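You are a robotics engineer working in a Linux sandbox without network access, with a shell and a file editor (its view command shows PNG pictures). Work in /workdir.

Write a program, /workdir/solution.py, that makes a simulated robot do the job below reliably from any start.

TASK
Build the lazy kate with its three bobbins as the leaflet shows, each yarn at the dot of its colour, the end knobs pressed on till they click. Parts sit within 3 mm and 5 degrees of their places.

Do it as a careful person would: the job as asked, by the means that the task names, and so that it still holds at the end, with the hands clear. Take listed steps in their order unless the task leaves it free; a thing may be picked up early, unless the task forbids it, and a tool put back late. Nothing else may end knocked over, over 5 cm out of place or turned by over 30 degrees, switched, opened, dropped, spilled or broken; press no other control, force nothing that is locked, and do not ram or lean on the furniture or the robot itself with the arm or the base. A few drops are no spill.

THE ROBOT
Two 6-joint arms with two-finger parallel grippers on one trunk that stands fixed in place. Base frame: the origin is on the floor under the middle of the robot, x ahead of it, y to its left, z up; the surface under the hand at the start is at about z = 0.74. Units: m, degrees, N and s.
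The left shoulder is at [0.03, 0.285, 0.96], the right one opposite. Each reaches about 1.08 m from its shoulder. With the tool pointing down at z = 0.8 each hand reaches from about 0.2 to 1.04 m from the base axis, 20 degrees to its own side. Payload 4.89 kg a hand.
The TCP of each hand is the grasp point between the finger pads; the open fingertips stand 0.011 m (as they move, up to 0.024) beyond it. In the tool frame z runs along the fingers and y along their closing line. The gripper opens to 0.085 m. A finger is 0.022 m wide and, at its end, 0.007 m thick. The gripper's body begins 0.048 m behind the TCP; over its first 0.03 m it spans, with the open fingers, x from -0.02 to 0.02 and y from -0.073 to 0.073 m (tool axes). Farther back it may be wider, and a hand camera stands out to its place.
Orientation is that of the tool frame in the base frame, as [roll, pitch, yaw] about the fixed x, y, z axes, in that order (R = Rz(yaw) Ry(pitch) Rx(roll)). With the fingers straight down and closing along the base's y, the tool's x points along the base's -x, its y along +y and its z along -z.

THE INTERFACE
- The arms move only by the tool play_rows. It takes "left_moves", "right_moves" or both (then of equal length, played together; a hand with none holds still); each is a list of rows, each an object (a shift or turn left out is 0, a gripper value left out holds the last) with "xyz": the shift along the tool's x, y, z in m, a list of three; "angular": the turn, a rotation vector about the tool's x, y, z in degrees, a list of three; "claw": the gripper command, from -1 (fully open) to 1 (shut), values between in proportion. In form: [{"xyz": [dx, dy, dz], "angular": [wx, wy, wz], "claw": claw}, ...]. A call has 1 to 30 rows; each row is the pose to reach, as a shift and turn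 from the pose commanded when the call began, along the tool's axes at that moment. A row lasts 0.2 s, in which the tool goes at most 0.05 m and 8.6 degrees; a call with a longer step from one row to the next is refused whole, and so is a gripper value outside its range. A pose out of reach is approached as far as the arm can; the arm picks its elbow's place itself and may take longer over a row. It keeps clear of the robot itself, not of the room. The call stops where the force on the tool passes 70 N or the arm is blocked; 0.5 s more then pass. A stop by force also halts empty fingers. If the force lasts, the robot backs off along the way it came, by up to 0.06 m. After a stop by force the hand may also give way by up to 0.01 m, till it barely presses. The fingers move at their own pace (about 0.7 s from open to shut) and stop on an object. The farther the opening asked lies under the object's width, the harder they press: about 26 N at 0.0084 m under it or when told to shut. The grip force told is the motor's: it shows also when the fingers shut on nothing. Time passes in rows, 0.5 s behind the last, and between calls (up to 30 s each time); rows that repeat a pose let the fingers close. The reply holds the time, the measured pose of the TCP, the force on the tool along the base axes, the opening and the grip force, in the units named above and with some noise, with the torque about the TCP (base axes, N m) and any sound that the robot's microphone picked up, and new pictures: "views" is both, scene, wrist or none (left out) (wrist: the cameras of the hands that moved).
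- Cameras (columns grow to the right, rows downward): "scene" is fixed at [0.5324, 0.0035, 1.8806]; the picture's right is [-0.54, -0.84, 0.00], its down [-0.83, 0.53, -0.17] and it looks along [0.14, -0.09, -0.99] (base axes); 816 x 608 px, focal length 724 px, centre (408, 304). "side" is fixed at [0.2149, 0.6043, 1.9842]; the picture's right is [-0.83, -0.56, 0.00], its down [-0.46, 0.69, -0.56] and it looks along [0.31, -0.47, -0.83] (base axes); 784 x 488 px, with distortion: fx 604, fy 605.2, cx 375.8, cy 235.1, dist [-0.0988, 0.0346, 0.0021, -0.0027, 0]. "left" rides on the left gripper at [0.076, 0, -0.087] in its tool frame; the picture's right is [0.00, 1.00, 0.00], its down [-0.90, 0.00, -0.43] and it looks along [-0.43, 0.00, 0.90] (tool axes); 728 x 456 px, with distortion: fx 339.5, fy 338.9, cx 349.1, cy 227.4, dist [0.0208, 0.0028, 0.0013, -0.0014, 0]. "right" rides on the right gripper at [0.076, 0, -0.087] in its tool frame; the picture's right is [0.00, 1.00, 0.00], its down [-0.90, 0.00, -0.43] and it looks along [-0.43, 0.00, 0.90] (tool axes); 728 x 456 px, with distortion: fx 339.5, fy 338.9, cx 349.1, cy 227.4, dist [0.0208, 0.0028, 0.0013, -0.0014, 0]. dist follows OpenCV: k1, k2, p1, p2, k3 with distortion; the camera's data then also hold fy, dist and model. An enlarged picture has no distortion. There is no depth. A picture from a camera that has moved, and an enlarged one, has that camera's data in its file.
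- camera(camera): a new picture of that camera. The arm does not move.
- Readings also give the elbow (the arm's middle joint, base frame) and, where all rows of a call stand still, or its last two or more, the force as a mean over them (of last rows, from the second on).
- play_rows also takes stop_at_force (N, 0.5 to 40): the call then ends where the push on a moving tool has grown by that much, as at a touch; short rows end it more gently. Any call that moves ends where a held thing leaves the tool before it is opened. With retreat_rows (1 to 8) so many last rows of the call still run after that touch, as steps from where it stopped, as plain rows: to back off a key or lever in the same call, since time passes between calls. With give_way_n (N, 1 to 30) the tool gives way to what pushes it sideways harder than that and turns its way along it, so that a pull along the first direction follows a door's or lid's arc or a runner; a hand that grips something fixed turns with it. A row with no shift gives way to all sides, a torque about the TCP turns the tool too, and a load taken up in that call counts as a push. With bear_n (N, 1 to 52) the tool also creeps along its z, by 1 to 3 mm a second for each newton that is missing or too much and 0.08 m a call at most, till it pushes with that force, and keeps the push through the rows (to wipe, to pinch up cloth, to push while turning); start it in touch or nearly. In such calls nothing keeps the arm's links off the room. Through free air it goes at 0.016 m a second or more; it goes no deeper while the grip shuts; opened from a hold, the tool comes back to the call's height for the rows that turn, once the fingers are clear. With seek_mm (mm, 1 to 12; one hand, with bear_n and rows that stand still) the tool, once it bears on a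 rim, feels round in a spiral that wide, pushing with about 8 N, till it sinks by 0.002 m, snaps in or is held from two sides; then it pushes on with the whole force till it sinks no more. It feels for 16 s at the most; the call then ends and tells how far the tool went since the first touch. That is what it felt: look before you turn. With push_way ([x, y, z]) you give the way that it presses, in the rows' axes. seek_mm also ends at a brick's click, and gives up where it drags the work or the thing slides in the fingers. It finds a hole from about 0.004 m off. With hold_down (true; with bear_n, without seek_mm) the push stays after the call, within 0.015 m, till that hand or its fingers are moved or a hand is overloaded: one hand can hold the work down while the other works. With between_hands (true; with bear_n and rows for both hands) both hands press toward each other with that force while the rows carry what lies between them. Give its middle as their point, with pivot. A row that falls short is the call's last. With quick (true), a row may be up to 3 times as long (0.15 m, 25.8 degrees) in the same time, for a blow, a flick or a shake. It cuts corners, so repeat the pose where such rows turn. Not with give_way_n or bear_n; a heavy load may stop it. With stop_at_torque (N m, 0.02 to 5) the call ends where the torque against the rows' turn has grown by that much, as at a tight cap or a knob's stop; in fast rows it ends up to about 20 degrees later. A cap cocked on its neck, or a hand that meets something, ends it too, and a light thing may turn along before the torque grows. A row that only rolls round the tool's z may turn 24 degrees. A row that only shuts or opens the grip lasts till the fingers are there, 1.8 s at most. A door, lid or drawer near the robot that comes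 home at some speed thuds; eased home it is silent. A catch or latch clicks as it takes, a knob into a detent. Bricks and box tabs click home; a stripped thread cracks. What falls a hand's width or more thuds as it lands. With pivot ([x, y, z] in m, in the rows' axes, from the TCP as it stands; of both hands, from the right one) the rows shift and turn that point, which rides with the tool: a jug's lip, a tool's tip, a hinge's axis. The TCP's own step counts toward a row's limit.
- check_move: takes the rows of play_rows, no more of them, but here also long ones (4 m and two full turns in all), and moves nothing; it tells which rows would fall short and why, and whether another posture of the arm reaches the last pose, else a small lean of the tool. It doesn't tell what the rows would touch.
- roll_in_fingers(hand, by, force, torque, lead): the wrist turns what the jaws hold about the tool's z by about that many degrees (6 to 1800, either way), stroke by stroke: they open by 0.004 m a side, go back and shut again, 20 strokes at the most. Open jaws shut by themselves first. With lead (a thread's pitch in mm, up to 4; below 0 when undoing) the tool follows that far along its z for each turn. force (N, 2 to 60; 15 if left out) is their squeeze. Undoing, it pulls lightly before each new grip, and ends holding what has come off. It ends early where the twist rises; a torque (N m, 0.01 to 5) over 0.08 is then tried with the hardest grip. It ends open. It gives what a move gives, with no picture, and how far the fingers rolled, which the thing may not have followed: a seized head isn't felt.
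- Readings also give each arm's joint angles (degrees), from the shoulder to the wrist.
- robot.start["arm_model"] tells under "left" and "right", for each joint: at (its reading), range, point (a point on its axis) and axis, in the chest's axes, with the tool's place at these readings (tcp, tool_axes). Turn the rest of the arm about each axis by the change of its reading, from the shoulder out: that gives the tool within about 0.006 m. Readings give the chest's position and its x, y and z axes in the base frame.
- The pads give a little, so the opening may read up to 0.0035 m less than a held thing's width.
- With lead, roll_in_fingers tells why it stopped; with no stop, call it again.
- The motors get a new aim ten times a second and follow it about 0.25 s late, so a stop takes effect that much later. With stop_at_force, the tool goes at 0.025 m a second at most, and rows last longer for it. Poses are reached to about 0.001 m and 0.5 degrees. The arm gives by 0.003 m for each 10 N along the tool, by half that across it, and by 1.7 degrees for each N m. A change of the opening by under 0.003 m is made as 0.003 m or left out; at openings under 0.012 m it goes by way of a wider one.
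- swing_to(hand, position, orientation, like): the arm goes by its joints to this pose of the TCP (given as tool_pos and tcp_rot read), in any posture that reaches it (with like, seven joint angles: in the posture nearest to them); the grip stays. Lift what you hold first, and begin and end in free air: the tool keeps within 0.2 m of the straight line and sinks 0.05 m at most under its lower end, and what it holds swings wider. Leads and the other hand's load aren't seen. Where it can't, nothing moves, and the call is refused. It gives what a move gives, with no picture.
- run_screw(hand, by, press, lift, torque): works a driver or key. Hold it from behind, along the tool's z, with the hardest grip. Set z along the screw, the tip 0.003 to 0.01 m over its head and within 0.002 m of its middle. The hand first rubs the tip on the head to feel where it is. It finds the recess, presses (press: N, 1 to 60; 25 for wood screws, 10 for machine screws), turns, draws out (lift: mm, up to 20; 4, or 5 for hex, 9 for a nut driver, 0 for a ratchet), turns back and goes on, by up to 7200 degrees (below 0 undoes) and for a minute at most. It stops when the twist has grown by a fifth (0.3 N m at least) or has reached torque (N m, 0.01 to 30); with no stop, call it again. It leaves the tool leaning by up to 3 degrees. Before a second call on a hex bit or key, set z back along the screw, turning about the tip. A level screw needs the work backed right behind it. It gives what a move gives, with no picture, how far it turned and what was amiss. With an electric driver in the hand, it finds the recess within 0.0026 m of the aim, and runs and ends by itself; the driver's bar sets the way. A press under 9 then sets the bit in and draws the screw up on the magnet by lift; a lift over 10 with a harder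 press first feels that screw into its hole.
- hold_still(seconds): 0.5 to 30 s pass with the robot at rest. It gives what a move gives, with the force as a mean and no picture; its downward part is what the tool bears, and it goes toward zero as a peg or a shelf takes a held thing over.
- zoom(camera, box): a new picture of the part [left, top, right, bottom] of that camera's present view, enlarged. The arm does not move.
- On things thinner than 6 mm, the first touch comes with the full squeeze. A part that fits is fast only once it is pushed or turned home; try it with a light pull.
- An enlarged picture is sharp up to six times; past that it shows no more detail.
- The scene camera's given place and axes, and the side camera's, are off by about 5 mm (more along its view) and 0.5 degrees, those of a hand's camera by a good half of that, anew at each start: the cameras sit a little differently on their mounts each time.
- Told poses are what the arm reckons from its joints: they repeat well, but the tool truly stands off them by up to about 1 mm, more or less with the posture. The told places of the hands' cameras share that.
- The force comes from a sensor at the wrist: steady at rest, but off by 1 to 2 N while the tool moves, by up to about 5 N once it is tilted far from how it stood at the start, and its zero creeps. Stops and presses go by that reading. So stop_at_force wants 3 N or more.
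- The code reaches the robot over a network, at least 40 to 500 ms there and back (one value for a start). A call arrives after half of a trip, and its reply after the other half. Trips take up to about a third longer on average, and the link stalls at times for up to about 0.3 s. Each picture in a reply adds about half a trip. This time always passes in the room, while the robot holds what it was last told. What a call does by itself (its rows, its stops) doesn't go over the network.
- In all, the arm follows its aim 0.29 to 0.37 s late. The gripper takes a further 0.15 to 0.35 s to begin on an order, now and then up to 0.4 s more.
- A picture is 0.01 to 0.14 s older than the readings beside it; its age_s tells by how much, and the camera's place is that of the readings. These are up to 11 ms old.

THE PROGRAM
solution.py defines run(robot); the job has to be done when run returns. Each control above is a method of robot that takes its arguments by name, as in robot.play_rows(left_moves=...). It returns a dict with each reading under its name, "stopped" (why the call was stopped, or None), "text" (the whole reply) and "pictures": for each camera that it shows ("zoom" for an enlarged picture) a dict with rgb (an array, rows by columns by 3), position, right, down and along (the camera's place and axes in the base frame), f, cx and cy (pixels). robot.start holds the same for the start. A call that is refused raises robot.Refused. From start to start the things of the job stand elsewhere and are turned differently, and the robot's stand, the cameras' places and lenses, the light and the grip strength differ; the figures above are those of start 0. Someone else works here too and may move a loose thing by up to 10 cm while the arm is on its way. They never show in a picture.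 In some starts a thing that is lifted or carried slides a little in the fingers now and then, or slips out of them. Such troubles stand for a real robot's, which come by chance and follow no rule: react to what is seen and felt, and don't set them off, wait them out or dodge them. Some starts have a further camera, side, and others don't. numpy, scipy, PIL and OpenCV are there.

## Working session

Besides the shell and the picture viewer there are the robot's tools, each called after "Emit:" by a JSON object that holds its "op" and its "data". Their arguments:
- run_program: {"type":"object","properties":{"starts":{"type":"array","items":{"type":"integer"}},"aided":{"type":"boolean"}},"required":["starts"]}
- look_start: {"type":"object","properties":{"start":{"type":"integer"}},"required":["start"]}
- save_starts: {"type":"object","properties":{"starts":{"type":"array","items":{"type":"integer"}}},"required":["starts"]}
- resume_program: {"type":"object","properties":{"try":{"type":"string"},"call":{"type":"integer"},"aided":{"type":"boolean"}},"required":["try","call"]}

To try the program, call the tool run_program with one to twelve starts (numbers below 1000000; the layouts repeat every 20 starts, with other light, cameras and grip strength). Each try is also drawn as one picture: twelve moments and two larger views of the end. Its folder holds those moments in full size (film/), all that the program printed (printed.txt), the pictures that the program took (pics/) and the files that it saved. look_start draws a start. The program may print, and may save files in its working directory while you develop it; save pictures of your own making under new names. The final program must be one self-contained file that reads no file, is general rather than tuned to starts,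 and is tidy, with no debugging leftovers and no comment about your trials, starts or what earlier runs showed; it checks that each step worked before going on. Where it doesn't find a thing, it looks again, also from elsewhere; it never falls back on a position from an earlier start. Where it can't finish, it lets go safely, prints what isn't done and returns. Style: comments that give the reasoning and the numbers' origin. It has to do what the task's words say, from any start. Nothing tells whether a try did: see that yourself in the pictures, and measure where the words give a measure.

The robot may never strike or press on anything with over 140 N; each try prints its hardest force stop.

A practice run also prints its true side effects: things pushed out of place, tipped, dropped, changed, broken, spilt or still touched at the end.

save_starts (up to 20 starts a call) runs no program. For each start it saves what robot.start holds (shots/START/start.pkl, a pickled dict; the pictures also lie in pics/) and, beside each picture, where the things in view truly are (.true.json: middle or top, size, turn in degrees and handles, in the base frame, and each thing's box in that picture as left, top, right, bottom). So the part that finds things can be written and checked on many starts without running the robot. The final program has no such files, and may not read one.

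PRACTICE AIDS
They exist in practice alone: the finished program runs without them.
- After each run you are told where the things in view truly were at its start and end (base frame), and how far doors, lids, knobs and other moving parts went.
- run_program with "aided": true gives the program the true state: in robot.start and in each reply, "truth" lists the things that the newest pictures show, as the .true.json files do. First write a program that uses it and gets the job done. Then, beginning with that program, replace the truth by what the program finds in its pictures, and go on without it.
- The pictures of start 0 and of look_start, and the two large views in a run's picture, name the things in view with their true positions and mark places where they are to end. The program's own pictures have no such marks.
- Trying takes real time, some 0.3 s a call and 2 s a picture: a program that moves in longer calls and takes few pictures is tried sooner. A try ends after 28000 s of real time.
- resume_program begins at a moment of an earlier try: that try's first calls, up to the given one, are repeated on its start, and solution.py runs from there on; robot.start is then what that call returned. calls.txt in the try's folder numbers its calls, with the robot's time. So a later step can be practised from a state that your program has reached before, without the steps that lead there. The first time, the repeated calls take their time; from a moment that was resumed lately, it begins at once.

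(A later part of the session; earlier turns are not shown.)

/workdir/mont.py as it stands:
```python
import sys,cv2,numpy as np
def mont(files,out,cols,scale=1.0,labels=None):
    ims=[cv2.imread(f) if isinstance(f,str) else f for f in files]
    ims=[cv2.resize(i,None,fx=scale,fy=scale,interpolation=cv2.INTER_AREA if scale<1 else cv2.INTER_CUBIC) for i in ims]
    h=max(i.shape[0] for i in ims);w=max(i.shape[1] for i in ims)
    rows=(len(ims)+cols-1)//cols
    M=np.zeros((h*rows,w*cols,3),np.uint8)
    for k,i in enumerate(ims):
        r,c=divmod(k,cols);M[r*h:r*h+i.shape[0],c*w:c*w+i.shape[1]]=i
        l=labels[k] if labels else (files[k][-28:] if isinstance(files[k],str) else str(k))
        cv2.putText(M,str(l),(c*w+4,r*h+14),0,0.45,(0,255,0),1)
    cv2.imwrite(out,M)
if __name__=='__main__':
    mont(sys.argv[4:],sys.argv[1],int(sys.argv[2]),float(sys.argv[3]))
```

```bash
cd /workdir && sed -n 330,630p src/f_job.py
```

```text
    def release(self, hand):
        """Open, and rise clear."""
        opening, hand.load = opening_for(hand.load), None
        high = hand.within_reach(hand.aim.raised(max(50 * MM, self.safe_level(hand, hand.aim) - hand.aim.p[2])))
        hand.move(hand.aim, hand.aim.raised(24 * MM), high, step=[FAST, 12 * MM, FAST], opening=opening)

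    def put_down(self, hand, place):
        """Stand the load on a free spot; or, if the grip does not allow that, lay it where a better grip can be had."""
        load, table = hand.load, self.table
        turns = [load.upright(yaw) if load.tilt < 55 else load.level(yaw) for yaw in (0, 45, -45, 90, -90)]
        for spot, R in itertools.product(table.free_spots([0.68, 0.3 * hand.outward]), turns):
            floor = table.floors(spot, 0)[0]
            thing = Thing(load.name, resting(load.shape, R @ load.pose.R, spot, floor))
            others = [other for other in table.things() if other.hull[:, 2].max() > floor + 2 * MM]
            if table.floors(spot, 8 * MM + np.abs(thing.hull - spot)[:, :2].max()) != [floor] or min(other.distance(thing.hull).min() for other in others) < 18 * MM:
                continue
            tool = thing.pose * load.pose.inverse()
            if clearance(tool, opening_for(load), others) > 8 * MM and self.options(hand, thing, place)[0][0] < (2 if load.tilt > 55 and load.kind != "rod" else 8) and hand.reaches(tool):
                self.travel(hand, tool.raised(15 * MM))
                hand.move(tool.raised(-8 * MM), step=2.5 * MM, stop_at_force=4)
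                self.release(hand)
                table.loose.append(thing)
                return
        raise Setback(f"there is no room to put the {load.name} down")

    def hand_over(self, giver, place):
        """Pass a rod that is held crosswise to the other hand, which takes it by its top. Returns that hand.

        The rod slants at 45 degrees in free air, so that each hand leans by only that much."""
        taker, grip = self.other(giver), plain_grip("rod")
        slant = turn([1, 0, 0], -45 * taker.outward)        # tips a rod's top toward the taker
        top = np.array([0.6, 0.05 * taker.outward, self.table.level + 0.36])
        taking = Pose(top, slant @ pointing_down(-90 * taker.outward) @ grip.pose.R) * grip.pose.inverse()
        R = min([slant.T @ pointing_down(yaw) for yaw in (-90, 90)], key=lambda R: angle_between(R @ giver.load.pose.axis, slant[:, 2]))
        R = swing(R @ giver.load.pose.axis, slant[:, 2]) @ R
        self.travel(giver, Pose(top - R @ giver.load.pose.p, R))
        self.fly(taker, taking * Pose([0, 0, -0.09]), opening=opening_for(grip))
        taker.move(taking * Pose([0, 0, -0.06]))
        taker.move(taking, step=5 * MM, stop_at_force=6)
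        if not taker.reply["stopped"]:
            taker.move(taker.aim, opening=0)
        if not taker.grips(ROD):
            taker.move(taker.aim, taking * Pose([0, 0, -0.09]), opening=opening_for(grip))
            self.put_down(giver, place)
            raise Setback("the other hand did not get hold of the rod")
        taker.load, giver.load = Load.taken(giver.carried(), taker.pose), None
        giver.move(giver.aim, giver.aim * Pose([0, 0, -0.06]), step=15 * MM, opening=opening_for(grip))
        return taker

    # Putting together

    def gauge(self, hand):
        """Measure how the load sits in the fingers, since it may have slid or tipped between the pads."""
        held, closing = hand.carried(), hand.pose.R[:, 1]
        shape = held.shape.squashed(1, hand.opening / held.shape.width, 1) if held.kind == "washer" else held.shape
        view = hand.look(held.hull, 18 * MM, at_load=True)
        # A shift along the line of sight changes the picture least, and so is tried in five times longer steps.
        sight = unit(held.middle - view.camera.p)
        ways = [np.cross(sight, closing), closing, 5 * sight]

        def fitted(pose, spans, odds):
            pose, score = fit([view], shape, [pose], grid(np.array(spans) * MM, 0.4 * MM, ways), 0.4 * MM, [1.5 * MM] * 3 + [1.5] * 3)
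            return pose, score * odds

        slid = fitted(held.pose, [15, 1.2, 2.8], 0.9)
        fits = [fitted(held.pose, [2, 1.6, 0], 1), slid]
        middle = Pose(slid[0](held.shape.middle))
        for ticks in (-4, -3, -2, -1, 1, 2, 3, 4):      # a tick moves its rim by 2 mm
            by = ticks * min(0.075, 2 * MM / np.linalg.norm(held.shape.half[::2]))
            tipped = middle.nudged(np.r_[0, 0, 0, closing * by]) * middle.inverse() * slid[0]
            tipped, _ = search([view], shape, [tipped], grid(np.array([6, 0, 2]) * MM, 0.8 * MM, ways), 0.8 * MM)
            fits.append(fitted(tipped, [1.2, 0.4, 1.2], 0.86))
        pose, score = max(fits, key=lambda found: found[1])
        if score < SEEN:
            raise Setback(f"the {held.name} is not seen clearly in the fingers")
        hand.load = Load(held.name, hand.pose.inverse() * pose)

    def gauge_rod(self, hand):
        """A polished rod mirrors what is round it, and only its head shows well. That gives the line of
        sight on which the head lies; a touch of the foot can tell the rest."""
        held = hand.carried()
        view = hand.look(held.pose.p, 24 * MM, at_load=True)
        shifts = grid(np.array([1.8, 22]) * MM, 0.25 * MM, [hand.pose.R[:, 1], held.pose.axis])
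        pose, score = fit([view], ROD_HEAD, [held.pose], shifts, 0.25 * MM, [0.2 * MM] * 3 + [0] * 3)
        if score > 1.25 * SEEN:
            hand.load = Load("rod", hand.pose.inverse() * pose)

    def bare_length(self, place):
        """How much of the rod still shows."""
        return TOPS["rod"] - max([0] + [pose.p[2] for (name, at), pose in self.table.built.items()
                                        if name != "rod" and (at == place or name == "bar")])

    def stance(self, hand, load, place):
        """Where to hold a load so that the camera sees both it and its place: (overreach, yaw, tool pose).

        A rod waits 55 mm over its hole; the rest 30 mm over the rod's tip and 35 mm aside."""
        base, stances = self.table.base, []
        for yaw in [half_turn(heading(base.R[:, 0]))] if load.kind == "bar" else (0, 30, -30, 60, -60, 90, -90):
            over = load.over(base(PLACES[place] + (55 * MM if load.kind == "rod" else TOPS["rod"] + 30 * MM) * UP), yaw)
            inward = np.copysign(1, turn(UP, yaw)[:, 1] @ (hand.shoulder - base.p))
            aside = {"rod": [0, 0, 0], "bar": [0, 48 * inward, 0]}.get(load.kind, [35, 0, 0])
            waiting = over.shifted(turn(UP, yaw) @ aside * MM)
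            stances.append((max(hand.overreach(over), hand.overreach(waiting)), yaw, waiting))
        return min(stances, key=lambda stance: stance[0])

    def sight_tip(self, hand, place):
        """Measure a rod's tip, and take the base to stand right under it."""
        known, length = self.table.base * Pose(PLACES[place] + TOPS["rod"] * UP), min(self.bare_length(place), 45 * MM)
        view = hand.look([known.p, known(-length * UP)], 14 * MM)
        tip, score = fit([view], rod_top(length), [known], grid(5 * MM, 0.4 * MM), 0.4 * MM, [2 * MM, 2 * MM, 0.3 * MM, 0.5, 0.5, 0])
        if score < SEEN:
            raise Setback("a rod's tip is not where it should be")
        self.table.base = self.table.base.shifted((tip.p - known.p) * [1, 1, 0])
        return tip.p

    def poise(self, hand, entry, within):
        """Come to rest, lined up, a little over the pose in which the load enters."""
        hand.move(entry.raised(22 * MM), entry.raised(12 * MM), step=[FAST, 10 * MM])
        hand.line_up(entry, hand.load.foot, within)

    def lower(self, hand, entry, depth):
        """Feel the load down to depth under entry at the most, slowly where chamfers meet. Returns how far it sank."""
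        over = hand.pose.p[2] - entry.p[2]
        stages = (2 * MM, 4 * MM), (-min(6 * MM, depth), 1.6 * MM), (-depth, 5 * MM if depth > 40 * MM else 2.5 * MM)
        levels, steps = zip(*[(level, step) for level, step in stages if level < over])
        hand.move(*[hand.aim.raised(level - over) for level in levels], step=steps, stop_at_force=7)
        return entry.p[2] - hand.pose.p[2]

    def plant(self, hand, place, yaw, probe):
        """Stand a rod in its hole. Returns whether it went in."""
        self.gauge_rod(hand)
        self.sight_base(hand, self.table.base(PLACES[place]), 75 * MM)
        load = hand.load
        entry = load.over(self.table.base(PLACES[place]) + turn(UP, yaw)[:, 0] * probe * 3 * MM, yaw)
        self.poise(hand, entry, 0.6 * MM)
        sunk = self.lower(hand, entry, HOLE_DEPTH + 17 * MM)
        if sunk > HOLE_DEPTH - 7 * MM:
            return True
        # The foot has met the base's top, which shows where on its line of sight the head truly is.
        sight = load.pose.p - CAMERA_AT
        hand.load = Load("rod", load.pose.shifted(sight * np.clip(sunk, -9 * MM, 6 * MM) / (sight @ load.pose.axis)))
        return False

    def thread(self, hand, place, yaw, probe):
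        """Lead a part down its rod as far as the hand has room. Returns whether it went on."""
        self.gauge(hand)
        load, tip = hand.load, self.sight_tip(hand, place)
        # How far off its bore still finds the tip, whose flat end has a radius of 1.8 mm.
        play = (1.3 if load.kind == "knob" else 3) * MM
        entry, depth = load.over(tip + turn(UP, yaw)[:, 0] * probe * play, yaw), self.bare_length(place) + MM
        while depth > 5 * MM and clearance(entry.raised(-depth), opening_for(load), self.table.kate()) < 2.5 * MM:
            depth -= 2 * MM
        self.poise(hand, entry, 0.3 * play)
        needed = min(depth - 3 * MM, (8 if load.kind == "knob" else 20) * MM)       # a knob meets its catch 11 mm down
        return self.lower(hand, entry, depth) > needed

    def bridge(self, hand, place, yaw, probe):
        """Lay the bar over the three rods. Returns whether it went on.

        Its holes find a tip from 1.5 mm off, and each tip has 1.2 mm of play. So all three are
        measured, from higher up and farther aside, where the hand hides none of them."""
        waiting, (along, across, _) = hand.aim, turn(UP, yaw).T
        aside = across * np.copysign(55 * MM, across @ (waiting.p - self.table.base.p))
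        hand.move(hand.within_reach(waiting.shifted(aside + 0.115 * UP)))
        tips = np.array([self.sight_tip(hand, each) for each in range(3)])
        row = turn(UP, heading(tips[2] - tips[0]))
        middles = tips @ row - PLACES       # where each tip would have the bar's middle, in the row's axes
        middle = row @ (middles.min(axis=0) + middles.max(axis=0)) / 2

        # The tip under the camera and the bar, seen together from close by, tie the row to the hand.
        hand.move(waiting)
        self.gauge(hand)
        load, near = hand.load, int(np.argmin(tips @ along))
        middle += self.sight_tip(hand, near) - tips[near] + along * probe * 0.7 * MM
        entry = load.over(middle, yaw + half_turn(heading(row[:, 0]) - heading(load.upright(yaw) @ load.pose.R[:, 0])))
        self.poise(hand, entry, 0.4 * MM)

        # Were one end to miss, the bar would tip in the pads and wedge on the other rods. So it first goes
        # just past the tips' 3 mm cones. There a miss bears 1.2 N or more, on an arm of about 0.1 m.
        free = hand.burden()
        self.lower(hand, entry, 4.5 * MM)
        if hand.reply["stopped"] or abs(hand.burden() - free) @ [1, 1 / 0.1] > 1.8:
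            return False
        return self.lower(hand, entry, self.bare_length(place) + MM) > 20 * MM

    def insert(self, hand, place):
        """After two misses the aim is varied between the pads, the way in which the camera judges worst."""
        means = {"rod": self.plant, "bar": self.bridge}.get(hand.load.kind, self.thread)
        for probe in (0, 0, 1, -1, 0, 2, -2):
            _, yaw, waiting = self.stance(hand, hand.load, place)
            self.travel(hand, hand.within_reach(waiting))
            if means(hand, place, yaw, probe):
                return
        if hand.load.kind != "rod":
            self.put_down(hand, place)
        raise Setback("a part did not go in")

    def confirm(self, hand, name, place, yaws):
        """Whether the part is seen at its place and height: from where the hand is (None), or from a side."""
        thing = Thing(name, self.table.base * Pose(PLACES[place] + TOPS[name.split()[-1]] * UP))
        shape = rod_top(TOPS["rod"]) if name == "rod" else thing.shape
        for yaw in yaws:
            if yaw is not None or name == "bar":
                above = thing.pose.p * [1, 1, 0] + (self.table.level + SAFE_HEIGHT + 75 * MM) * UP
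                self.travel(hand, hand.within_reach(Pose(above, pointing_down(yaw or 0))), opening=FULL_OPEN)
            view = hand.look(thing.pose(shape.hull), 12 * MM)
            pose, score = fit([view], shape, [thing.pose], grid(np.array([1.6, 1.6, 4]) * MM, 0.8 * MM, np.eye(3)), 0.8 * MM, [MM, MM, 2 * MM, 1, 1, 1])
            if score > SEEN and np.all(abs(pose.p - thing.pose.p) < np.array([3, 3, 4.5]) * MM):
                self.table.add(thing, place)
                return True
        return False

    def add(self, name, place):
        # A part that was let go or lost over its place may have ended there after all.
        if self.aimed_at == (name, place) and not self.holder():
            self.aimed_at = None
            if self.confirm(self.nearest(self.table.base.p), name, place, (0, 60)):
                return
        hand = self.holder() or self.pick(name, place)
        for _ in range(2):      # a part that lay on its side is stood up, after being moved if need be
            if hand.load.tilt > 38 and name == "rod":
                hand = self.hand_over(hand, place)
            elif hand.load.tilt > 38:
                self.put_down(hand, place)
                hand = self.pick(name, place)
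        self.aimed_at = name, place
        self.insert(hand, place)
        self.release(hand)
        if not self.confirm(hand, name, place, (None, 0, 60, -60)):
            raise Setback(f"the {name} is not seen in its place")

    def press(self, name, place):
        """The pads would slide along a knob before it clicks, so the shut fingertips push on its top."""
        top = self.table.base(PLACES[place] + TOPS[name] * UP)
        hand = self.nearest(top)
        for lean in (0, -15, -30):      # leaning back, the arm reaches farther, and pushes with the fingertips' edge
            R = pointing_down(heading(top - hand.shoulder), lean)
            tool = Pose(top - R @ [11 * MM if lean else 0, 0, tip_reach(0)], R)
            if not hand.overreach(tool.raised(25 * MM)):
                break
        hand.clicks = 0
        self.travel(hand, tool.raised(8 * MM), opening=0)
        for force in (34, 40):      # push fits take 30 N at the most
            # The arm gives 3 mm for each 10 N, so the rows have to lead well past the knob's top.
            hand.move(tool.raised(-35 * MM), step=1.5 * MM, stop_at_force=force)
            hand.move(tool.raised(25 * MM))
            if hand.clicks:
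                self.clicked.add(place)
                return

    def persist(self, step, *part):
        for attempt in range(ATTEMPTS):
            try:
                if attempt and part:
                    self.look_round(attempt, part[0])
                return step(*part)
            except (Setback, self.robot.Refused) as setback:
                print("Setback:", setback)
        raise Setback(f"{ATTEMPTS} attempts failed")

    def parts(self, kind):
        return [(f"{self.yarns[place]} core" if kind == "core" else kind, place) for place in ([1] if kind == "bar" else range(3))]

    def build(self):
        self.persist(self.prepare)
        for kind in TOPS:
            # A lying part goes last, when the others have left room to stand it up.
            for name, place in sorted(self.parts(kind), key=lambda part: any(thing.lies for thing in self.table.loose if thing.name == part[0])):
                self.persist(self.add, name, place)
                if kind == "knob":
                    self.persist(self.press, name, place)

    def undone(self):
        if not self.yarns:
            return ["the whole build"]
        return ([f"{name} at the {self.yarns[place]} dot" for kind in TOPS for name, place in self.parts(kind) if (name, place) not in self.table.built]
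                + [f"click at the {self.yarns[place]} dot" for place in range(3) if place not in self.clicked])

    def withdraw(self, hand):
        """Set down what the hand still holds, and take it clear."""
        for step in (lambda: hand.load and self.put_down(hand, 1), lambda: self.park(hand)):
            try:
                step()
            except (Setback, self.robot.Refused) as setback:
                print("Setback:", setback)


def run(robot):
    job = Job(robot)
    try:
        job.build()
    except Setback as setback:
        print("Giving up:", setback)
    for hand in job.hands:
        job.withdraw(hand)
    print("Not done: " + ", ".join(job.undone()) if job.undone() else "The lazy kate is built.")
```

```bash
cd /workdir && grep -n "add \['knob'" runs/023_start162/log.txt | head; ls runs/023_start162; cat runs/023_start162/printed.txt; awk '/add \[.knob./{c++} c>=2' runs/023_start162/log.txt | cut -c1-260 | head -150
```

```text
722:== add ['knob', 0]
746:== add ['knob', 0]
793:== add ['knob', 1]
829:== add ['knob', 2]
870:== add ['knob', 2]
953:== add ['knob', 2]
981:== add ['knob', 2]
995:== add ['knob', 2]
1002:== add ['knob', 2]
1024:== add ['knob', 2]
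calls.txt
film
film.png
log.txt
looks.pkl
pics
printed.txt
solution.py
Setback: dropped rod
Setback: the whorl has left the fingers
Setback: dropped flange
Setback: dropped bar
Setback: dropped knob
Setback: the knob is not where it was
Setback: the knob is not seen in its place
Setback: no knob is to be seen
Setback: the knob is out of reach
Setback: no knob is to be seen
Setback: no knob is to be seen
Setback: no knob is to be seen
Giving up: 7 attempts failed
Not done: knob at the blue dot, click at the blue dot
== add ['knob', 0]
   r 734.5 fly [ 0.7536 -0.0679  1.0047] e [-0.5  0.2  0.6] [-0. -0.  0.] F [1.8, 0.5, -0.8] w 0.0852 {'opening': 0.085} 
    look confirm call 425
    fit confirm 0.09 [ 0.7519 -0.0698  0.9096] d [-1.7 -1.9 -3.1] lean [-0.   0.1] n1 0.0s
   r 737.4 fly [ 0.7536 -0.0679  1.0047] e [0.1 0.3 1. ] [ 0.2  0.1 -0.1] F [1.1, 0.8, -0.1] w 0.0852 {'opening': 0.085} 
    look confirm call 427
    fit confirm 0.04 [ 0.7521 -0.0679  0.9159] d [-1.5  0.   3.2] lean [0.  0.1] n1 0.0s
    options left yaw -0 lean 0 rating 0.0 gap 50.1
    options right yaw 40 lean 15 rating 3.7 gap 26.7
   r 742.4 fly [ 0.33 -0.55  1.12] e [ 0.1  0.2 -0.4] [-0.1 -0.2 -0. ] F [0.3, 0.2, -0.3] w 0.0852 {'opening': None} 
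    options left yaw -0 lean 0 rating 0.0 gap 50.1
   l 745.8 fly [0.6757 0.3176 0.9534] e [ 0.2  0.2 -0.6] [ 0.   0.1 -0.1] F [0.3, -0.7, 0.8] w 0.0348 {'opening': np.float64(0.035)} 
    look pick call 431
    fit locate 0.75 [0.6767 0.3151 0.7898] d [ 1.  -2.5  0.1] lean [-0. -0.] n2 0.1s
    fit locate 0.48 [0.6873 0.313  0.779 ] d [22.8 -4.6 -0.2] lean [ 55.8 -11. ] n24 0.2s
    locate knob [0.6767 0.3151 0.7788] axis [-0. -0.  1.]
    options left yaw -0 lean 0 rating 0.0 gap 50.5
   l 748.3 hover_over [0.6767 0.3151 0.8246] e [-0.1 -0.  -0.2] [-0.1  0.1 -0.1] F [-0.3, 0.1, 0.7] w 0.0348  
    look pick call 434
    fit locate 0.66 [0.6767 0.3151 0.7899] d [-0.1  0.   0.2] lean [0. 0.] n2 0.1s
    fit locate 0.48 [0.6878 0.3151 0.7777] d [22.2 -0.  -1.4] lean [57.1 -0.2] n24 0.3s
    locate knob [0.6767 0.3151 0.7789] axis [0. 0. 1.]
    options left yaw -0 lean 0 rating 0.0 gap 50.5
   l 751.3 pick [0.6767 0.3151 0.7956] e [-0.2 -0.1  0.3] [-0.1  0.  -0.1] F [1.3, 0.1, 0.7] w 0.0348 {'stop_at_force': 8} 
   l 752.9 pick [0.6766 0.3151 0.7957] e [0.8 0.1 0.5] [-0.1  0.  -0.1] F [0.4, 0.0, 1.4] w 0.0228 {'opening': 0} 
    pick [ 0.7 -0.   6.3] [-0. -0.]
   l 757.3 fly [ 0.7714 -0.037   0.961 ] e [ 0.8  0.1 -1.2] [-0.1  0.   0.2] F [0.3, -1.3, 1.3] w 0.0228 {'opening': None} 
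    look gauge call 439
    fit fitted 0.53 [ 0.7719 -0.037   0.9538] d [0.1 0.5 0.3] lean [ 0.6 -0.4] n1 0.1s
    fit fitted 0.53 [ 0.7719 -0.037   0.9538] d [0.1 0.5 0.3] lean [ 0.6 -0.4] n1 0.0s
    gauge [0.2 0.2 6. ] [ 0.1 -0.7] yaw -180.0
    look sight_tip call 440
    fit sight_tip 0.45 [ 0.7539 -0.0689  0.9027] d [ 0.3 -1.   0. ] lean [0.  0.1] n1 0.0s
   l 759.8 poise [ 0.7541 -0.0688  0.9427] e [ 0.1  0.4 -0.2] [ 0.  -0.2  0.2] F [-0.2, -1.1, 0.0] w 0.0228  
   l 761.0 line_up [ 0.7541 -0.0689  0.9406] e [ 0.3  0.5 -0.4] [ 0.1 -0.3  0.3] F [-0.1, -0.5, 0.8] w 0.0228  
   l 762.2 line_up [ 0.754  -0.069   0.9384] e [ 0.4  0.6 -0.1] [ 0.   0.2 -0.2] F [0.0, -0.5, 1.1] w 0.0228  
   l 763.4 line_up [ 0.7539 -0.069   0.9364] e [ 0.4 -0.4  0. ] [0.1 0.  0.1] F [-0.3, -1.0, 0.7] w 0.0228  
   l 764.7 line_up [ 0.7539 -0.0687  0.9344] e [ 0.3 -0.6  0. ] [0.1 0.  0.1] F [-0.4, -0.4, 0.6] w 0.0228  
   l 767.7 lower [ 0.754  -0.069   0.9167] e [ 0.2 -0.   2.6] [-0.  -0.1  0.1] F [0.1, -1.1, 6.6] w 0.0228 {'stop_at_force': 7} 
    lower depth 11.4 of 14.0 off [-0.2  0.2]
   l 770.5 release [ 0.7541 -0.069   0.9677] e [ 0.4 -0.1 -1.2] [0. 0. 0.] F [0.4, -1.6, 0.6] w 0.0348 {'opening': np.float64(0.035)} 
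    look confirm call 448
    fit confirm 0.72 [ 0.7538 -0.0694  0.9141] d [-0.1 -0.5  1.4] lean [-0.1 -0.3] n1 0.0s
== press ['knob', 0]
   l 774.4 fly [ 0.7539 -0.0689  0.9444] e [-0.2 -0.1 -0.7] [-0.2  0.1 -0.1] F [0.1, -1.1, 1.3] w 0.0 {'opening': 0} 
   l 779.3 press [ 0.7539 -0.0689  0.9014] e [ 1.1 -0.2 35.1] [ 0.1 -0.6 -0.1] F [-0.1, -0.6, 3.5] w 0.0 {'stop_at_force': 34} ['heard: snap', "stopped in row 21 (left hand): the force on the tool changed by as much as was asked; the commanded pose now lies on
   l 780.5 press [ 0.7539 -0.0689  0.9614] e [-1.5  0.3 -1.3] [ 0.1  0.4 -0.1] F [0.5, -0.6, -0.6] w 0.0  
== add ['knob', 1]
    options left yaw -0 lean 0 rating 0.0 gap 122.0
    options right yaw -0 lean 15 rating 3.0 gap 126.6
    options left yaw -0 lean 0 rating 0.0 gap 122.0
   l 783.9 fly [0.6051 0.3195 0.9534] e [-1.7 -0.   0.2] [-0.3  0.2  0.1] F [0.4, -1.2, 1.1] w 0.0348 {'opening': np.float64(0.035)} 
    look pick call 454
    fit locate 0.75 [0.6066 0.3172 0.7898] d [ 1.5 -2.4  0.1] lean [ 0. -0.] n2 0.1s
    fit locate 0.45 [0.6179 0.3141 0.7785] d [23.9 -5.5 -0.7] lean [ 55.  -16.1] n24 0.2s
    locate knob [0.6066 0.3172 0.7788] axis [ 0. -0.  1.]
    options left yaw -0 lean 0 rating 0.0 gap 121.2
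   l 786.2 hover_over [0.6066 0.3172 0.8246] e [-1.3  0.3 -0.5] [-0.2  0.3  0. ] F [-0.1, -0.9, 0.5] w 0.0348  
    look pick call 457
    fit locate 0.68 [0.6066 0.3169 0.7899] d [-0.1 -0.2  0.2] lean [0. 0.] n2 0.1s
    fit locate 0.48 [0.6183 0.3174 0.7772] d [22.8  0.2 -2. ] lean [57.1  1.9] n24 0.2s
    locate knob [0.6066 0.3169 0.7789] axis [0. 0. 1.]
    options left yaw -0 lean 0 rating 0.0 gap 121.3
   l 789.0 pick [0.6066 0.3169 0.7956] e [-0.7  0.6 -0.4] [0.3 0.2 0.1] F [0.5, -0.5, 0.8] w 0.0348 {'stop_at_force': 8} 
   l 790.8 pick [0.6063 0.3172 0.7954] e [-0.4  0.3 -0.3] [0.2 0.1 0.1] F [0.5, -0.3, 0.9] w 0.0228 {'opening': 0} 
    pick [-0.7 -0.   5.2] [0.2 0. ]
   l 795.2 fly [ 0.6946 -0.0526  0.9599] e [-0.8 -0.4  0.2] [0.1 0.2 0.1] F [0.3, -0.7, 0.7] w 0.0228 {'opening': None} 
    look gauge call 462
    fit fitted 0.62 [ 0.6949 -0.0528  0.955 ] d [0.4 0.2 0.1] lean [0.3 0.2] n1 0.1s
    fit fitted 0.62 [ 0.6949 -0.0528  0.955 ] d [0.4 0.2 0.1] lean [0.3 0.2] n1 0.0s
    gauge [-1.1  0.2  5.1] [0.1 0.3] yaw -180.0
    look sight_tip call 463
    fit sight_tip 0.56 [ 0.6595 -0.0521  0.9027] d [-0.8  0.5 -0. ] lean [-0.1  0. ] n1 0.0s
   l 797.6 poise [ 0.6583 -0.0523  0.9418] e [0.3 0.1 0.6] [-0.2 -0.1  0.1] F [0.7, -1.3, 1.4] w 0.0228  
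   l 801.0 lower [ 0.6584 -0.0523  0.9154] e [ 0.6 -0.2  3.2] [-0.1 -0.2  0.1] F [0.3, -1.2, 7.6] w 0.0228 {'stop_at_force': 7} 
    lower depth 11.2 of 14.0 off [-0.8  0.2]
   l 803.9 release [ 0.6587 -0.0524  0.9667] e [-0.3 -0.1 -1. ] [-0.1 -0.   0. ] F [-0.4, -1.3, 1.2] w 0.0348 {'opening': np.float64(0.035)} 
    look confirm call 467
    fit confirm 0.72 [ 0.66   -0.0524  0.9137] d [ 0.5 -0.4  1. ] lean [ 0.2 -0.1] n1 0.0s
== press ['knob', 1]
   l 806.4 fly [ 0.6595 -0.0521  0.9444] e [-0.1 -0.1 -0.9] [ 0.1 -0.1  0. ] F [0.2, -1.2, 0.6] w 0.0 {'opening': 0} 
   l 811.0 press [ 0.6595 -0.0521  0.9014] e [ 1.1 -0.3 35. ] [-0.4 -0.5  0. ] F [0.1, -1.4, 3.7] w 0.0 {'stop_at_force': 34} ['heard: snap', "stopped in row 20 (left hand): the force on the tool changed by as much as was asked; the commanded pose now lies on 
   l 812.2 press [ 0.6595 -0.0521  0.9614] e [-1.  -0.  -0.8] [0.2 0.5 0. ] F [0.3, -0.2, 0.8] w 0.0  
== add ['knob', 2]
    options left yaw -0 lean 0 rating 0.0 gap 134.3
    options right yaw 50 lean 30 rating 12.9 gap 122.1
    options left yaw -0 lean 0 rating 0.0 gap 134.3
   l 816.3 fly [0.7536 0.344  0.9534] e [0.3 0.2 1.2] [ 0.5  0.4 -0.1] F [0.2, -0.9, 1.2] w 0.0348 {'opening': np.float64(0.035)} 
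    look pick call 473
    fit locate 0.40 [0.7545 0.3408 0.7897] d [ 0.9 -3.2  0. ] lean [ 0.1 -0.2] n2 0.1s
    fit locate 0.48 [0.7663 0.3366 0.7782] d [23.8 -7.5 -0.9] lean [ 54.  -19.1] n24 0.2s
    locate knob [0.7559 0.3402 0.7783] axis [ 0.94 -0.33 -0.01]
    options left yaw -19 lean 0 rating 6.0 gap 142.1
   l 819.2 hover_over [0.7559 0.3402 0.8247] e [-0.7 -0.1  0.4] [0.4 0.3 0. ] F [-0.2, -1.0, 0.7] w 0.0348  
    look pick call 476
    fit locate 0.37 [0.7656 0.3348 0.7792] d [-0.4 -1.8  0.1] lean [ 51.3 -25.5] n5 0.1s
    locate knob [0.7557 0.3397 0.7793] axis [ 0.9  -0.45 -0.  ]
    options left yaw -26 lean 45 rating 3.1 gap 8.9
   l 822.7 hover_over [0.7688 0.3332 0.8267] e [0.  0.3 0.2] [-0.1 -0.1  0. ] F [-2.3, 1.1, 2.7] w 0.0348  
   l 824.9 pick [0.7688 0.3332 0.7938] e [-0.2  0.4  0.2] [-0.1 -0.1  0. ] F [-2.9, 1.1, 2.6] w 0.0348 {'stop_at_force': 8} 
   l 826.5 pick [0.7687 0.3334 0.7939] e [0.  0.2 0.3] [-0.1 -0.   0. ] F [-2.9, 1.2, 2.8] w 0.022 {'opening': 0} 
    pick [-8.2 -0.  13. ] [-40.7  -0. ]
== put_down [2]
    options left yaw -0 lean 0 rating 0.0 gap 177.8
   l 832.5 fly [0.665 0.3   0.808] e [-0.1  0.1  0.1] [ 0.1  0.1 -0.3] F [0.4, 0.2, 1.0] w 0.022 {'opening': None} 
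   l 835.0 put_down [0.665 0.3   0.785] e [-0.4  0.2  9.3] [ 0.1 -0.1 -0.3] F [0.7, -0.8, 1.3] w 0.022 {'stop_at_force': 4} ["stopped in row 9 (left hand): the force on the tool changed by as much as was asked; the commanded pose now lies on the row's line, as
   l 838.0 release [0.6646 0.3002 0.9534] e [0.3 0.2 0. ] [-0.  -0.   0.5] F [0.3, 0.5, 0.5] w 0.0352 {'opening': np.float64(0.035)} 
    options left yaw -0 lean 0 rating 0.0 gap 177.8
    options right yaw 20 lean 15 rating 3.3 gap 174.5
    options left yaw -0 lean 0 rating 0.0 gap 177.8
   l 841.0 fly [0.68   0.3    0.9534] e [ 0.5 -0.4 -0.3] [ 0.1  0.2 -0. ] F [-0.3, -1.8, 0.5] w 0.0352 {'opening': np.float64(0.035)} 
    look pick call 487
    fit locate 0.39 [0.6792 0.2998 0.7897] d [-0.8 -0.2 -0. ] lean [0.  0.2] n2 0.1s
    fit locate 0.46 [0.6912 0.2993 0.7793] d [22.4 -0.7  0.2] lean [57.3  1.1] n24 0.2s
    locate knob [0.6802 0.2991 0.7791] axis [1.   0.02 0.02]
    options left yaw 1 lean 45 rating 0.0 gap 65.0
   l 844.5 hover_over [0.6948 0.2994 0.8266] e [ 0.4  0.1 -0.7] [ 0.1  0.1 -0.1] F [-0.3, 1.0, 2.5] w 0.0352  
    look pick call 490
    fit locate -0.00 [0.6913 0.2988 0.779 ] d [ 0.1 -0.5 -0.2] lean [57.2 -2.4] n5 0.1s
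!! locate the knob is not where it was
!! pick the knob is not where it was
!! add the knob is not where it was
   l 849.2 fly [0.33 0.55 1.12] e [ 0.4 -0.1  0.3] [-0.2 -0.1 -0. ] F [0.5, -1.0, 0.9] w 0.0352 {'opening': None} 
    look_round base [ 0.661 -0.046  0.756] 1.00 | rod [ 0.753 -0.068  0.827] 1.00 | rod [ 0.659 -0.052  0.827] 1.00 | rod [ 0.566 -0.036  0.827] 1.00 | washer [ 0.753 -0.068  0.776] 1.00 | washer [ 0.659 -0.052  0.776] 1.00 | washer [ 0.566 -0.036  0.776] 1.00
== add ['knob', 2]
    options left yaw -0 lean 0 rating 0.0 gap 130.2
    options right yaw 10 lean 15 rating 3.2 gap 128.3
    options left yaw -0 lean 0 rating 0.0 gap 130.2
   l 855.1 fly [0.7221 0.2628 0.9534] e [ 0.2  0.5 -1.1] [ 0.1  0.2 -0. ] F [-0.7, -0.9, 0.9] w 0.0352 {'opening': np.float64(0.035)} 
    look pick call 495
    fit locate 0.39 [0.7239 0.2595 0.7898] d [ 1.8 -3.3  0.1] lean [ 0.2 -0.1] n2 0.1s
    fit locate 0.60 [0.7344 0.2555 0.7785] d [23.4 -7.2 -0.7] lean [ 53.6 -19.9] n24 0.2s
    locate knob [0.7241 0.2594 0.7793] axis [ 0.93 -0.35 -0.07]
    options left yaw -20 lean 45 rating 0.0 gap 12.3
   l 858.8 hover_over [0.7378 0.2543 0.8273] e [ 0.   0.3 -0. ] [-0.2  0.3  0.2] F [-1.7, 1.6, 3.4] w 0.0352  
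    look pick call 498
    fit locate 0.30 [0.7353 0.2553 0.7778] d [ 0.9 -0.2 -1.4] lean [ 53.7 -20. ] n5 0.1s
    locate knob [0.725  0.2592 0.7778] axis [ 0.94 -0.35 -0.  ]
    options left yaw -20 lean 45 rating 0.0 gap 10.7
   l 861.5 pick [0.7387 0.2541 0.7924] e [ 0.   0.5 -0.2] [-0.2  0.3  0.2] F [-2.3, 0.6, 2.6] w 0.0352 {'stop_at_force': 8} 
   l 863.3 pick [0.7387 0.2543 0.7923] e [0.2 0.3 0.5] [-0.1 -0.4  0.1] F [-0.9, 1.9, 4.9] w 0.0224 {'opening': 0} 
    pick [-8.  -0.  13.2] [-40.8  -0. ]
== put_down [2]
    options left yaw -0 lean 0 rating 0.0 gap 177.8
   l 869.3 fly [0.665  0.3    0.8083] e [-0.  -0.1 -0.5] [ 0.1 -0.1 -0.3] F [0.8, -0.3, 1.1] w 0.022 {'opening': None} 
   l 871.7 put_down [0.665  0.3    0.7853] e [-0.1  0.   9. ] [ 0.1  0.  -0.3] F [1.4, -0.1, 2.1] w 0.022 {'stop_at_force': 4} ["stopped in row 9 (left hand): the force on the tool changed by as much as was asked; the commanded pose now lies on the row's line,
   l 874.7 release [0.6649 0.3    0.9534] e [0. 0. 0.] [0. 0. 0.] F [-0.2, -0.7, 0.9] w 0.0356 {'opening': np.float64(0.035)} 
    options left yaw -0 lean 0 rating 0.0 gap 177.8
    options right yaw 20 lean 15 rating 3.3 gap 174.5
    options left yaw -0 lean 0 rating 0.0 gap 177.8
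```

```bash
cd /workdir && sed -n 893,1040p runs/023_start162/log.txt | cut -c1-230 | grep -v "options\|^    look_round"; ls runs/023_start162/pics | tail -40; cat lk.py
```

```text
   l 877.8 fly [0.68   0.3    0.9534] e [ 0.1 -0.1  0. ] [0.1 0.1 0.3] F [-0.5, -0.5, 0.2] w 0.0356 {'opening': np.float64(0.035)} 
    look pick call 508
    fit locate 0.51 [0.6774 0.2998 0.7907] d [-2.6 -0.2  1.1] lean [ 0.8 -0.1] n2 0.1s
    fit locate 0.36 [0.6887 0.2937 0.7792] d [19.9 -6.3  0. ] lean [ 50.2 -27.6] n24 0.2s
    locate knob [0.6774 0.2998 0.7797] axis [ 0. -0.  1.]
   l 880.3 hover_over [0.6774 0.2998 0.8256] e [ 0.1 -0.2 -0.2] [0.1 0.1 0.3] F [0.0, -1.0, 0.9] w 0.0356  
    look pick call 511
    fit locate 0.53 [0.6769 0.2998 0.7933] d [-0.9  0.   3.6] lean [0.4 0.1] n2 0.1s
    fit locate 0.39 [0.6896 0.3003 0.7786] d [23.   0.5 -0.6] lean [57.3  1.8] n24 0.2s
    locate knob [0.6769 0.2998 0.7823] axis [0. 0. 1.]
   l 883.4 pick [0.6769 0.2998 0.799 ] e [-0.3 -0.2 -0.4] [0.1 0.1 0.3] F [-0.1, -1.5, 0.4] w 0.0356 {'stop_at_force': 8} 
   l 885.2 pick [0.6768 0.2997 0.7988] e [-0.3 -0.1 -0.2] [0.1 0.1 0.2] F [-0.1, -1.3, 0.5] w 0.0224 {'opening': 0} 
    pick [-0.4  0.   5.3] [0.1 0. ]
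   l 889.5 fly [ 0.6005 -0.0358  0.96  ] e [-1.1  0.5  0.4] [-0.  -0.2 -0.1] F [0.4, -0.5, 1.5] w 0.0224 {'opening': None} 
    look gauge call 516
    fit fitted 0.30 [ 0.5995 -0.0351  0.9564] d [-0.3  0.2  1.3] lean [-0.9 -0.2] n1 0.1s
    fit fitted 0.31 [ 0.6    -0.0351  0.9557] d [0.2 0.2 0.6] lean [-0.7 -0.2] n1 0.0s
    gauge [-8.  -0.1 14.2] [-7.5 -0.2] yaw -180.0
    look sight_tip call 517
    fit sight_tip 0.50 [ 0.5662 -0.0357  0.9027] d [ 0.3  0.1 -0. ] lean [-0.1  0.1] n1 0.0s
   l 891.8 poise [ 0.5564 -0.0355  0.9497] e [-0.7  0.8  0.5] [-0.3  0.  -0.1] F [0.1, -0.5, 1.0] w 0.0224  
   l 893.0 line_up [ 0.5566 -0.0357  0.9479] e [0.  0.  0.3] [ 0.1  0.  -0. ] F [0.4, -1.0, 0.7] w 0.0224  
   l 896.3 lower [ 0.5566 -0.0357  0.9236] e [ 0.5 -0.2  7.5] [-0.  -0.2 -0. ] F [1.1, -0.9, 1.7] w 0.0224 {'stop_at_force': 7} ["stopped in row 13 (left hand): the force on the tool changed by as much as was asked; the commanded 
    lower depth 6.6 of 14.0 off [-0.8  0.3]
   l 898.5 fly [ 0.5914 -0.0355  0.9677] e [-0.3  0.2  0.1] [ 0.   0.2 -0. ] F [0.6, -1.3, 0.1] w 0.0224 {'opening': None} 
    look gauge call 522
    fit fitted 0.42 [ 0.6041 -0.0357  0.9498] d [ 3.3 -0.3 -4.9] lean [-0.  -0.5] n1 0.1s
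    fit fitted 0.41 [ 0.6006 -0.0358  0.9541] d [-0.2 -0.3 -0.6] lean [0.1 0.3] n1 0.0s
    gauge [-7.7 -0.4 14.8] [-7.4  0.1] yaw -180.0
    look sight_tip call 523
    fit sight_tip 0.47 [ 0.566  -0.0358  0.9027] d [-0.1 -0.1 -0. ] lean [ 0. -0.] n1 0.0s
   l 901.1 poise [ 0.5565 -0.0353  0.9504] e [-0.5  0.3  0. ] [-0.3  0.1 -0. ] F [0.5, -0.5, 0.0] w 0.022  
   l 902.3 line_up [ 0.5567 -0.0355  0.9484] e [0.3 0.3 0.1] [ 0.2  0.1 -0.1] F [0.4, -1.0, 0.3] w 0.022  
   l 903.5 line_up [ 0.5564 -0.0355  0.9464] e [-0.4  0.1 -0. ] [-0.2  0.  -0.1] F [0.5, -1.5, 0.8] w 0.022  
   l 904.7 line_up [ 0.5566 -0.0354  0.9444] e [ 0.3 -0.1 -0.1] [ 0.3  0.1 -0.1] F [0.5, -1.1, 1.9] w 0.022  
   l 908.0 lower [ 0.5567 -0.0354  0.9245] e [-0.  -0.9  3.8] [ 0.1 -0.2 -0.1] F [0.0, -0.7, 1.7] w 0.022 {'stop_at_force': 7} ["stopped in row 11 (left hand): the force on the tool changed by as much as was asked; the commanded p
    lower depth 10.1 of 14.0 off [-0.3  0.8]
   l 910.6 release [ 0.5567 -0.0363  0.9783] e [-0.2  0.8 -0. ] [0. 0. 0.] F [-0.4, -1.7, 0.3] w 0.0352 {'opening': np.float64(0.035)} ['heard: thud, thud']
    look confirm call 530
    fit confirm 0.13 [ 0.5654 -0.037   0.9122] d [-0.7 -1.3 -0.5] lean [ 0.1 -0.3] n1 0.0s
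   l 912.8 fly [ 0.566  -0.0358  1.0047] e [0.4 0.1 0. ] [-0.3  0.  -0.1] F [0.6, -1.1, 0.4] w 0.0852 {'opening': 0.085} 
    look confirm call 532
    fit confirm 0.09 [ 0.5673 -0.0367  0.9168] d [ 1.3 -0.9  4.2] lean [0.1 0.1] n1 0.0s
   l 915.7 fly [ 0.566  -0.0358  1.0047] e [0.5 0.6 0.2] [0.  0.  0.1] F [0.0, -0.3, 0.1] w 0.0852 {'opening': 0.085} 
    look confirm call 534
    fit confirm 0.11 [ 0.568  -0.0374  0.9088] d [ 2.  -1.6 -3.8] lean [0.2 0.3] n1 0.0s
   l 920.2 fly [ 0.566  -0.0358  1.0047] e [ 0.5  0.6 -0.1] [-0.1  0.   0.1] F [-0.5, -1.1, 0.5] w 0.0852 {'opening': 0.085} 
    look confirm call 536
    fit confirm 0.11 [ 0.5672 -0.034   0.9081] d [ 1.2  1.8 -4.5] lean [ 0.1 -0.1] n1 0.0s
!! add the knob is not seen in its place
   l 924.5 fly [0.33 0.55 1.12] e [-1.5 -0.7  0.8] [0.2 0.2 0.1] F [-0.4, -2.1, -0.1] w 0.0852 {'opening': None} 
   r 929.9 fly [ 0.6619 -0.0389  1.1303] e [-0.2  0.2 -0.3] [-0.1 -0.3  0.1] F [1.0, 0.2, -0.8] w 0.0852 {'opening': None} 
    look sight_base call 540
    fit sight_base 0.54 [ 0.6612 -0.0531  0.7717] d [ 1.5 -1.1 -0. ] lean [ 0. -0.] n3 0.1s
== add ['knob', 2]
   r 933.4 fly [ 0.5676 -0.037   1.0047] e [-0.4  0.3 -0.2] [-0.   0.1  0. ] F [0.4, 0.8, 0.0] w 0.0852 {'opening': 0.085} 
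    look confirm call 542
    fit confirm 0.08 [ 0.5691 -0.0379  0.9174] d [ 1.6 -0.9  4.8] lean [0.1 0. ] n1 0.0s
   r 936.3 fly [ 0.5676 -0.037   1.0047] e [-0.3  0.3 -0.1] [-0.1  0.2 -0.2] F [0.9, 0.7, 0.0] w 0.0852 {'opening': 0.085} 
    look confirm call 544
    fit confirm 0.09 [ 0.5686 -0.0383  0.9101] d [ 1.  -1.4 -2.6] lean [ 0.1 -0.1] n1 0.0s
!! pick no knob is to be seen
!! add no knob is to be seen
   r 940.2 fly [ 0.33 -0.55  1.12] e [ 0.2 -0.7 -0.4] [-0.1 -0.1  0.1] F [1.5, 0.3, -1.2] w 0.0852 {'opening': None} 
   l 944.6 fly [0.62   0.4    1.0797] e [-0.2 -0.4  0.5] [-0.   0.2  0.1] F [0.4, -0.3, 0.4] w 0.0852 {'opening': None} 
    look hand_charts call 548
   l 947.5 fly [0.62   0.1    1.0797] e [-0.5  0.4  0.4] [0.1 0.2 0.1] F [0.6, 0.2, 1.2] w 0.0852 {'opening': None} 
    look hand_charts call 550
   l 950.7 fly [0.8    0.4    1.0797] e [-0.3 -0.1  1. ] [-0.2 -0.2  0.1] F [0.2, -0.9, 1.5] w 0.0852 {'opening': None} 
    look hand_charts call 552
   l 953.6 fly [0.8    0.1    1.0797] e [-0.1  0.1  0.2] [-0.1 -0.2  0.1] F [0.1, -0.3, 1.3] w 0.0852 {'opening': None} 
    look hand_charts call 554
   l 958.2 fly [0.33 0.55 1.12] e [0.2 0.2 0.1] [ 0.2 -0.3  0. ] F [0.9, -0.9, 1.0] w 0.0852 {'opening': None} 
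   r 960.8 fly [ 0.62   -0.4     1.0797] e [-0.1  0.2 -1. ] [0.  0.  0.1] F [0.8, 0.8, 0.0] w 0.0852 {'opening': None} 
    look hand_charts call 557
   r 963.8 fly [ 0.62   -0.1     1.0797] e [-0.1 -0.4  0.6] [ 0.  -0.1  0.1] F [1.0, 0.6, -0.3] w 0.0852 {'opening': None} 
    look hand_charts call 559
   r 967.0 fly [ 0.8    -0.4     1.0797] e [ 0.2 -0.5 -0.6] [0.1 0.  0.1] F [0.9, 0.6, -0.8] w 0.0852 {'opening': None} 
    look hand_charts call 561
   r 970.0 fly [ 0.8    -0.1     1.0797] e [ 0.4 -0.1  0.2] [ 0.  -0.1  0.1] F [1.5, 0.5, -0.1] w 0.0852 {'opening': None} 
    look hand_charts call 563
== add ['knob', 2]
   r 975.3 fly [ 0.9963 -0.1917  0.9534] e [ 0.2 -0.5  0.2] [ 0.1  0.1 -0.1] F [0.2, -0.8, 0.6] w 0.0352 {'opening': np.float64(0.035)} 
    look pick call 566
    fit locate 0.09 [ 1.0019 -0.1975  0.7616] d [-6.2 -5.8 -0.1] lean [0.  0.1] n2 0.1s
    fit locate 0.38 [ 1.0028 -0.2116  0.751 ] d [  6.  -19.8  -0.2] lean [  0.5 -57.2] n24 0.2s
    locate knob [ 1.0027 -0.2006  0.7502] axis [ 0.01 -1.    0.07]
!! pick the knob is out of reach
!! add the knob is out of reach
   r 980.4 fly [ 0.33 -0.55  1.12] e [-0.3  1.6  0.1] [ 0.2 -0.3  0.1] F [1.5, 0.6, -0.4] w 0.0352 {'opening': None} 
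== add ['knob', 2]
!! pick no knob is to be seen
!! add no knob is to be seen
   r 987.3 fly [ 0.6634 -0.04    1.1303] e [ 0.6 -0.3 -1.4] [-0.1  0.4 -0.1] F [0.8, 0.2, -0.2] w 0.0352 {'opening': None} 
    look sight_base call 571
    fit sight_base 0.56 [ 0.6611 -0.0529  0.7717] d [-0.1  0.2 -0. ] lean [ 0. -0.] n3 0.1s
== add ['knob', 2]
!! pick no knob is to be seen
!! add no knob is to be seen
   r 991.4 fly [ 0.33 -0.55  1.12] e [-1.1  1.  -1. ] [ 0.  -0.  -0.3] F [0.6, 0.5, -0.3] w 0.0352 {'opening': None} 
   l 995.7 fly [0.62   0.4    1.0797] e [ 0.7 -0.1 -0.2] [ 0.2 -0.1  0. ] F [0.4, -1.5, 0.8] w 0.0852 {'opening': None} 
    look hand_charts call 575
   l 998.9 fly [0.62   0.1    1.0797] e [-0.8 -0.3  0.6] [ 0.2 -0.1  0. ] F [0.0, -0.5, 0.9] w 0.0852 {'opening': None} 
    look hand_charts call 577
   l 1002.0 fly [0.8    0.4    1.0797] e [ 0.3  0.4 -1. ] [-0.3  0.3  0. ] F [1.0, -0.4, 0.6] w 0.0852 {'opening': None} 
    look hand_charts call 579
   l 1005.0 fly [0.8    0.1    1.0797] e [-0.6 -0.2 -0.3] [0.  0.2 0. ] F [0.7, 0.2, 1.8] w 0.0852 {'opening': None} 
    look hand_charts call 581
   l 1009.4 fly [0.33 0.55 1.12] e [ 0.5  0.5 -0.9] [0.  0.1 0. ] F [0.6, -0.8, -0.3] w 0.0852 {'opening': None} 
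   r 1013.0 fly [ 0.62   -0.4     1.0797] e [ 0.  -0.5  0.5] [-0.1  0.  -0.2] F [1.2, 0.2, -0.2] w 0.0352 {'opening': None} 
    look hand_charts call 584
   r 1016.0 fly [ 0.62   -0.1     1.0797] e [-0.8 -0.2 -0.2] [-0.1 -0.   0.2] F [1.2, 0.2, -0.5] w 0.0352 {'opening': None} 
    look hand_charts call 586
   r 1020.1 fly [ 0.8    -0.4     1.0797] e [ 0.3  0.4 -0.5] [-0.   0.1  0.2] F [0.8, 1.3, -0.7] w 0.0352 {'opening': None} 
    look hand_charts call 588
   r 1024.0 fly [ 0.8    -0.1     1.0797] e [ 0.2 -0.6  0.1] [0.  0.  0.2] F [1.2, 0.6, 0.1] w 0.0352 {'opening': None} 
    look hand_charts call 590
== add ['knob', 2]
!! pick no knob is to be seen
!! add no knob is to be seen
   r 1028.6 fly [ 0.33 -0.55  1.12] e [-1.3  1.1 -1. ] [ 0.1 -0.  -0.3] F [0.9, 0.6, -0.4] w 0.0352 {'opening': None} 
600_left.json
600_left.png
602_left.json
602_left.png
604_left.json
604_left.png
607_right.json
607_right.png
609_right.json
609_right.png
611_right.json
611_right.png
613_right.json
613_right.png
616_zoom.json
616_zoom.png
618_scene.json
618_scene.png
619_scene.json
619_scene.png
621_zoom.json
621_zoom.png
623_scene.json
623_scene.png
625_left.json
625_left.png
627_left.json
627_left.png
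629_left.json
629_left.png
631_left.json
631_left.png
634_right.json
634_right.png
636_right.json
636_right.png
638_right.json
638_right.png
640_right.json
640_right.png
from sol import *
from dv import loadpic,draw
from mont import mont
import pickle,re,glob,json,sys,time
np.set_printoptions(precision=2,suppress=True,linewidth=200)
def looks(pat,who=None):
    for run in sorted(glob.glob('/workdir/runs/'+pat)):
        L=pickle.load(open(run+'/looks.pkl','rb'))
        fs=[(f,json.load(open(f))) for f in sorted(glob.glob(run+'/pics/*.json')) if not f.endswith('true.json')]
        for l in L:
            if who and l['who'] not in who: continue
            p=l['pic'];f=next((f for f,d in fs if np.allclose(d['position'],p['position'],atol=6e-5) and abs(d['cx']-p['cx'])<0.06 and abs(d['f']-p['f'])<0.06),None)
            if f is None: continue
            l['file']=f.replace('.json','.png');l['run']=run[-3:];l['T']=Pose(*l['pose']);T=l['truth'] or [];l['truth']=T['things'] if isinstance(T,dict) else T
            l['L']=l['load'] and Load(l['load'][0],Pose(*l['load'][1:]))
            yield l
def view(l,first=1):
    v=View(loadpic(l['file']),Pose(*l['mount']));v.blockers=[(b,l['T']*at) for b,at in gripper(round(l['opening']/MM))[0][first:]]
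    if l['L'] and l['who']!='gauge': v.blockers.append((l['L'].shape,l['T']*l['L'].pose))
    return v
def near(l,p,r=0.04):
    c=[t for t in l['truth'] if np.linalg.norm(np.array(t['centre'])-p)<r]
    return min(c,key=lambda t:np.linalg.norm(np.array(t['centre'])-p)) if c else None
```

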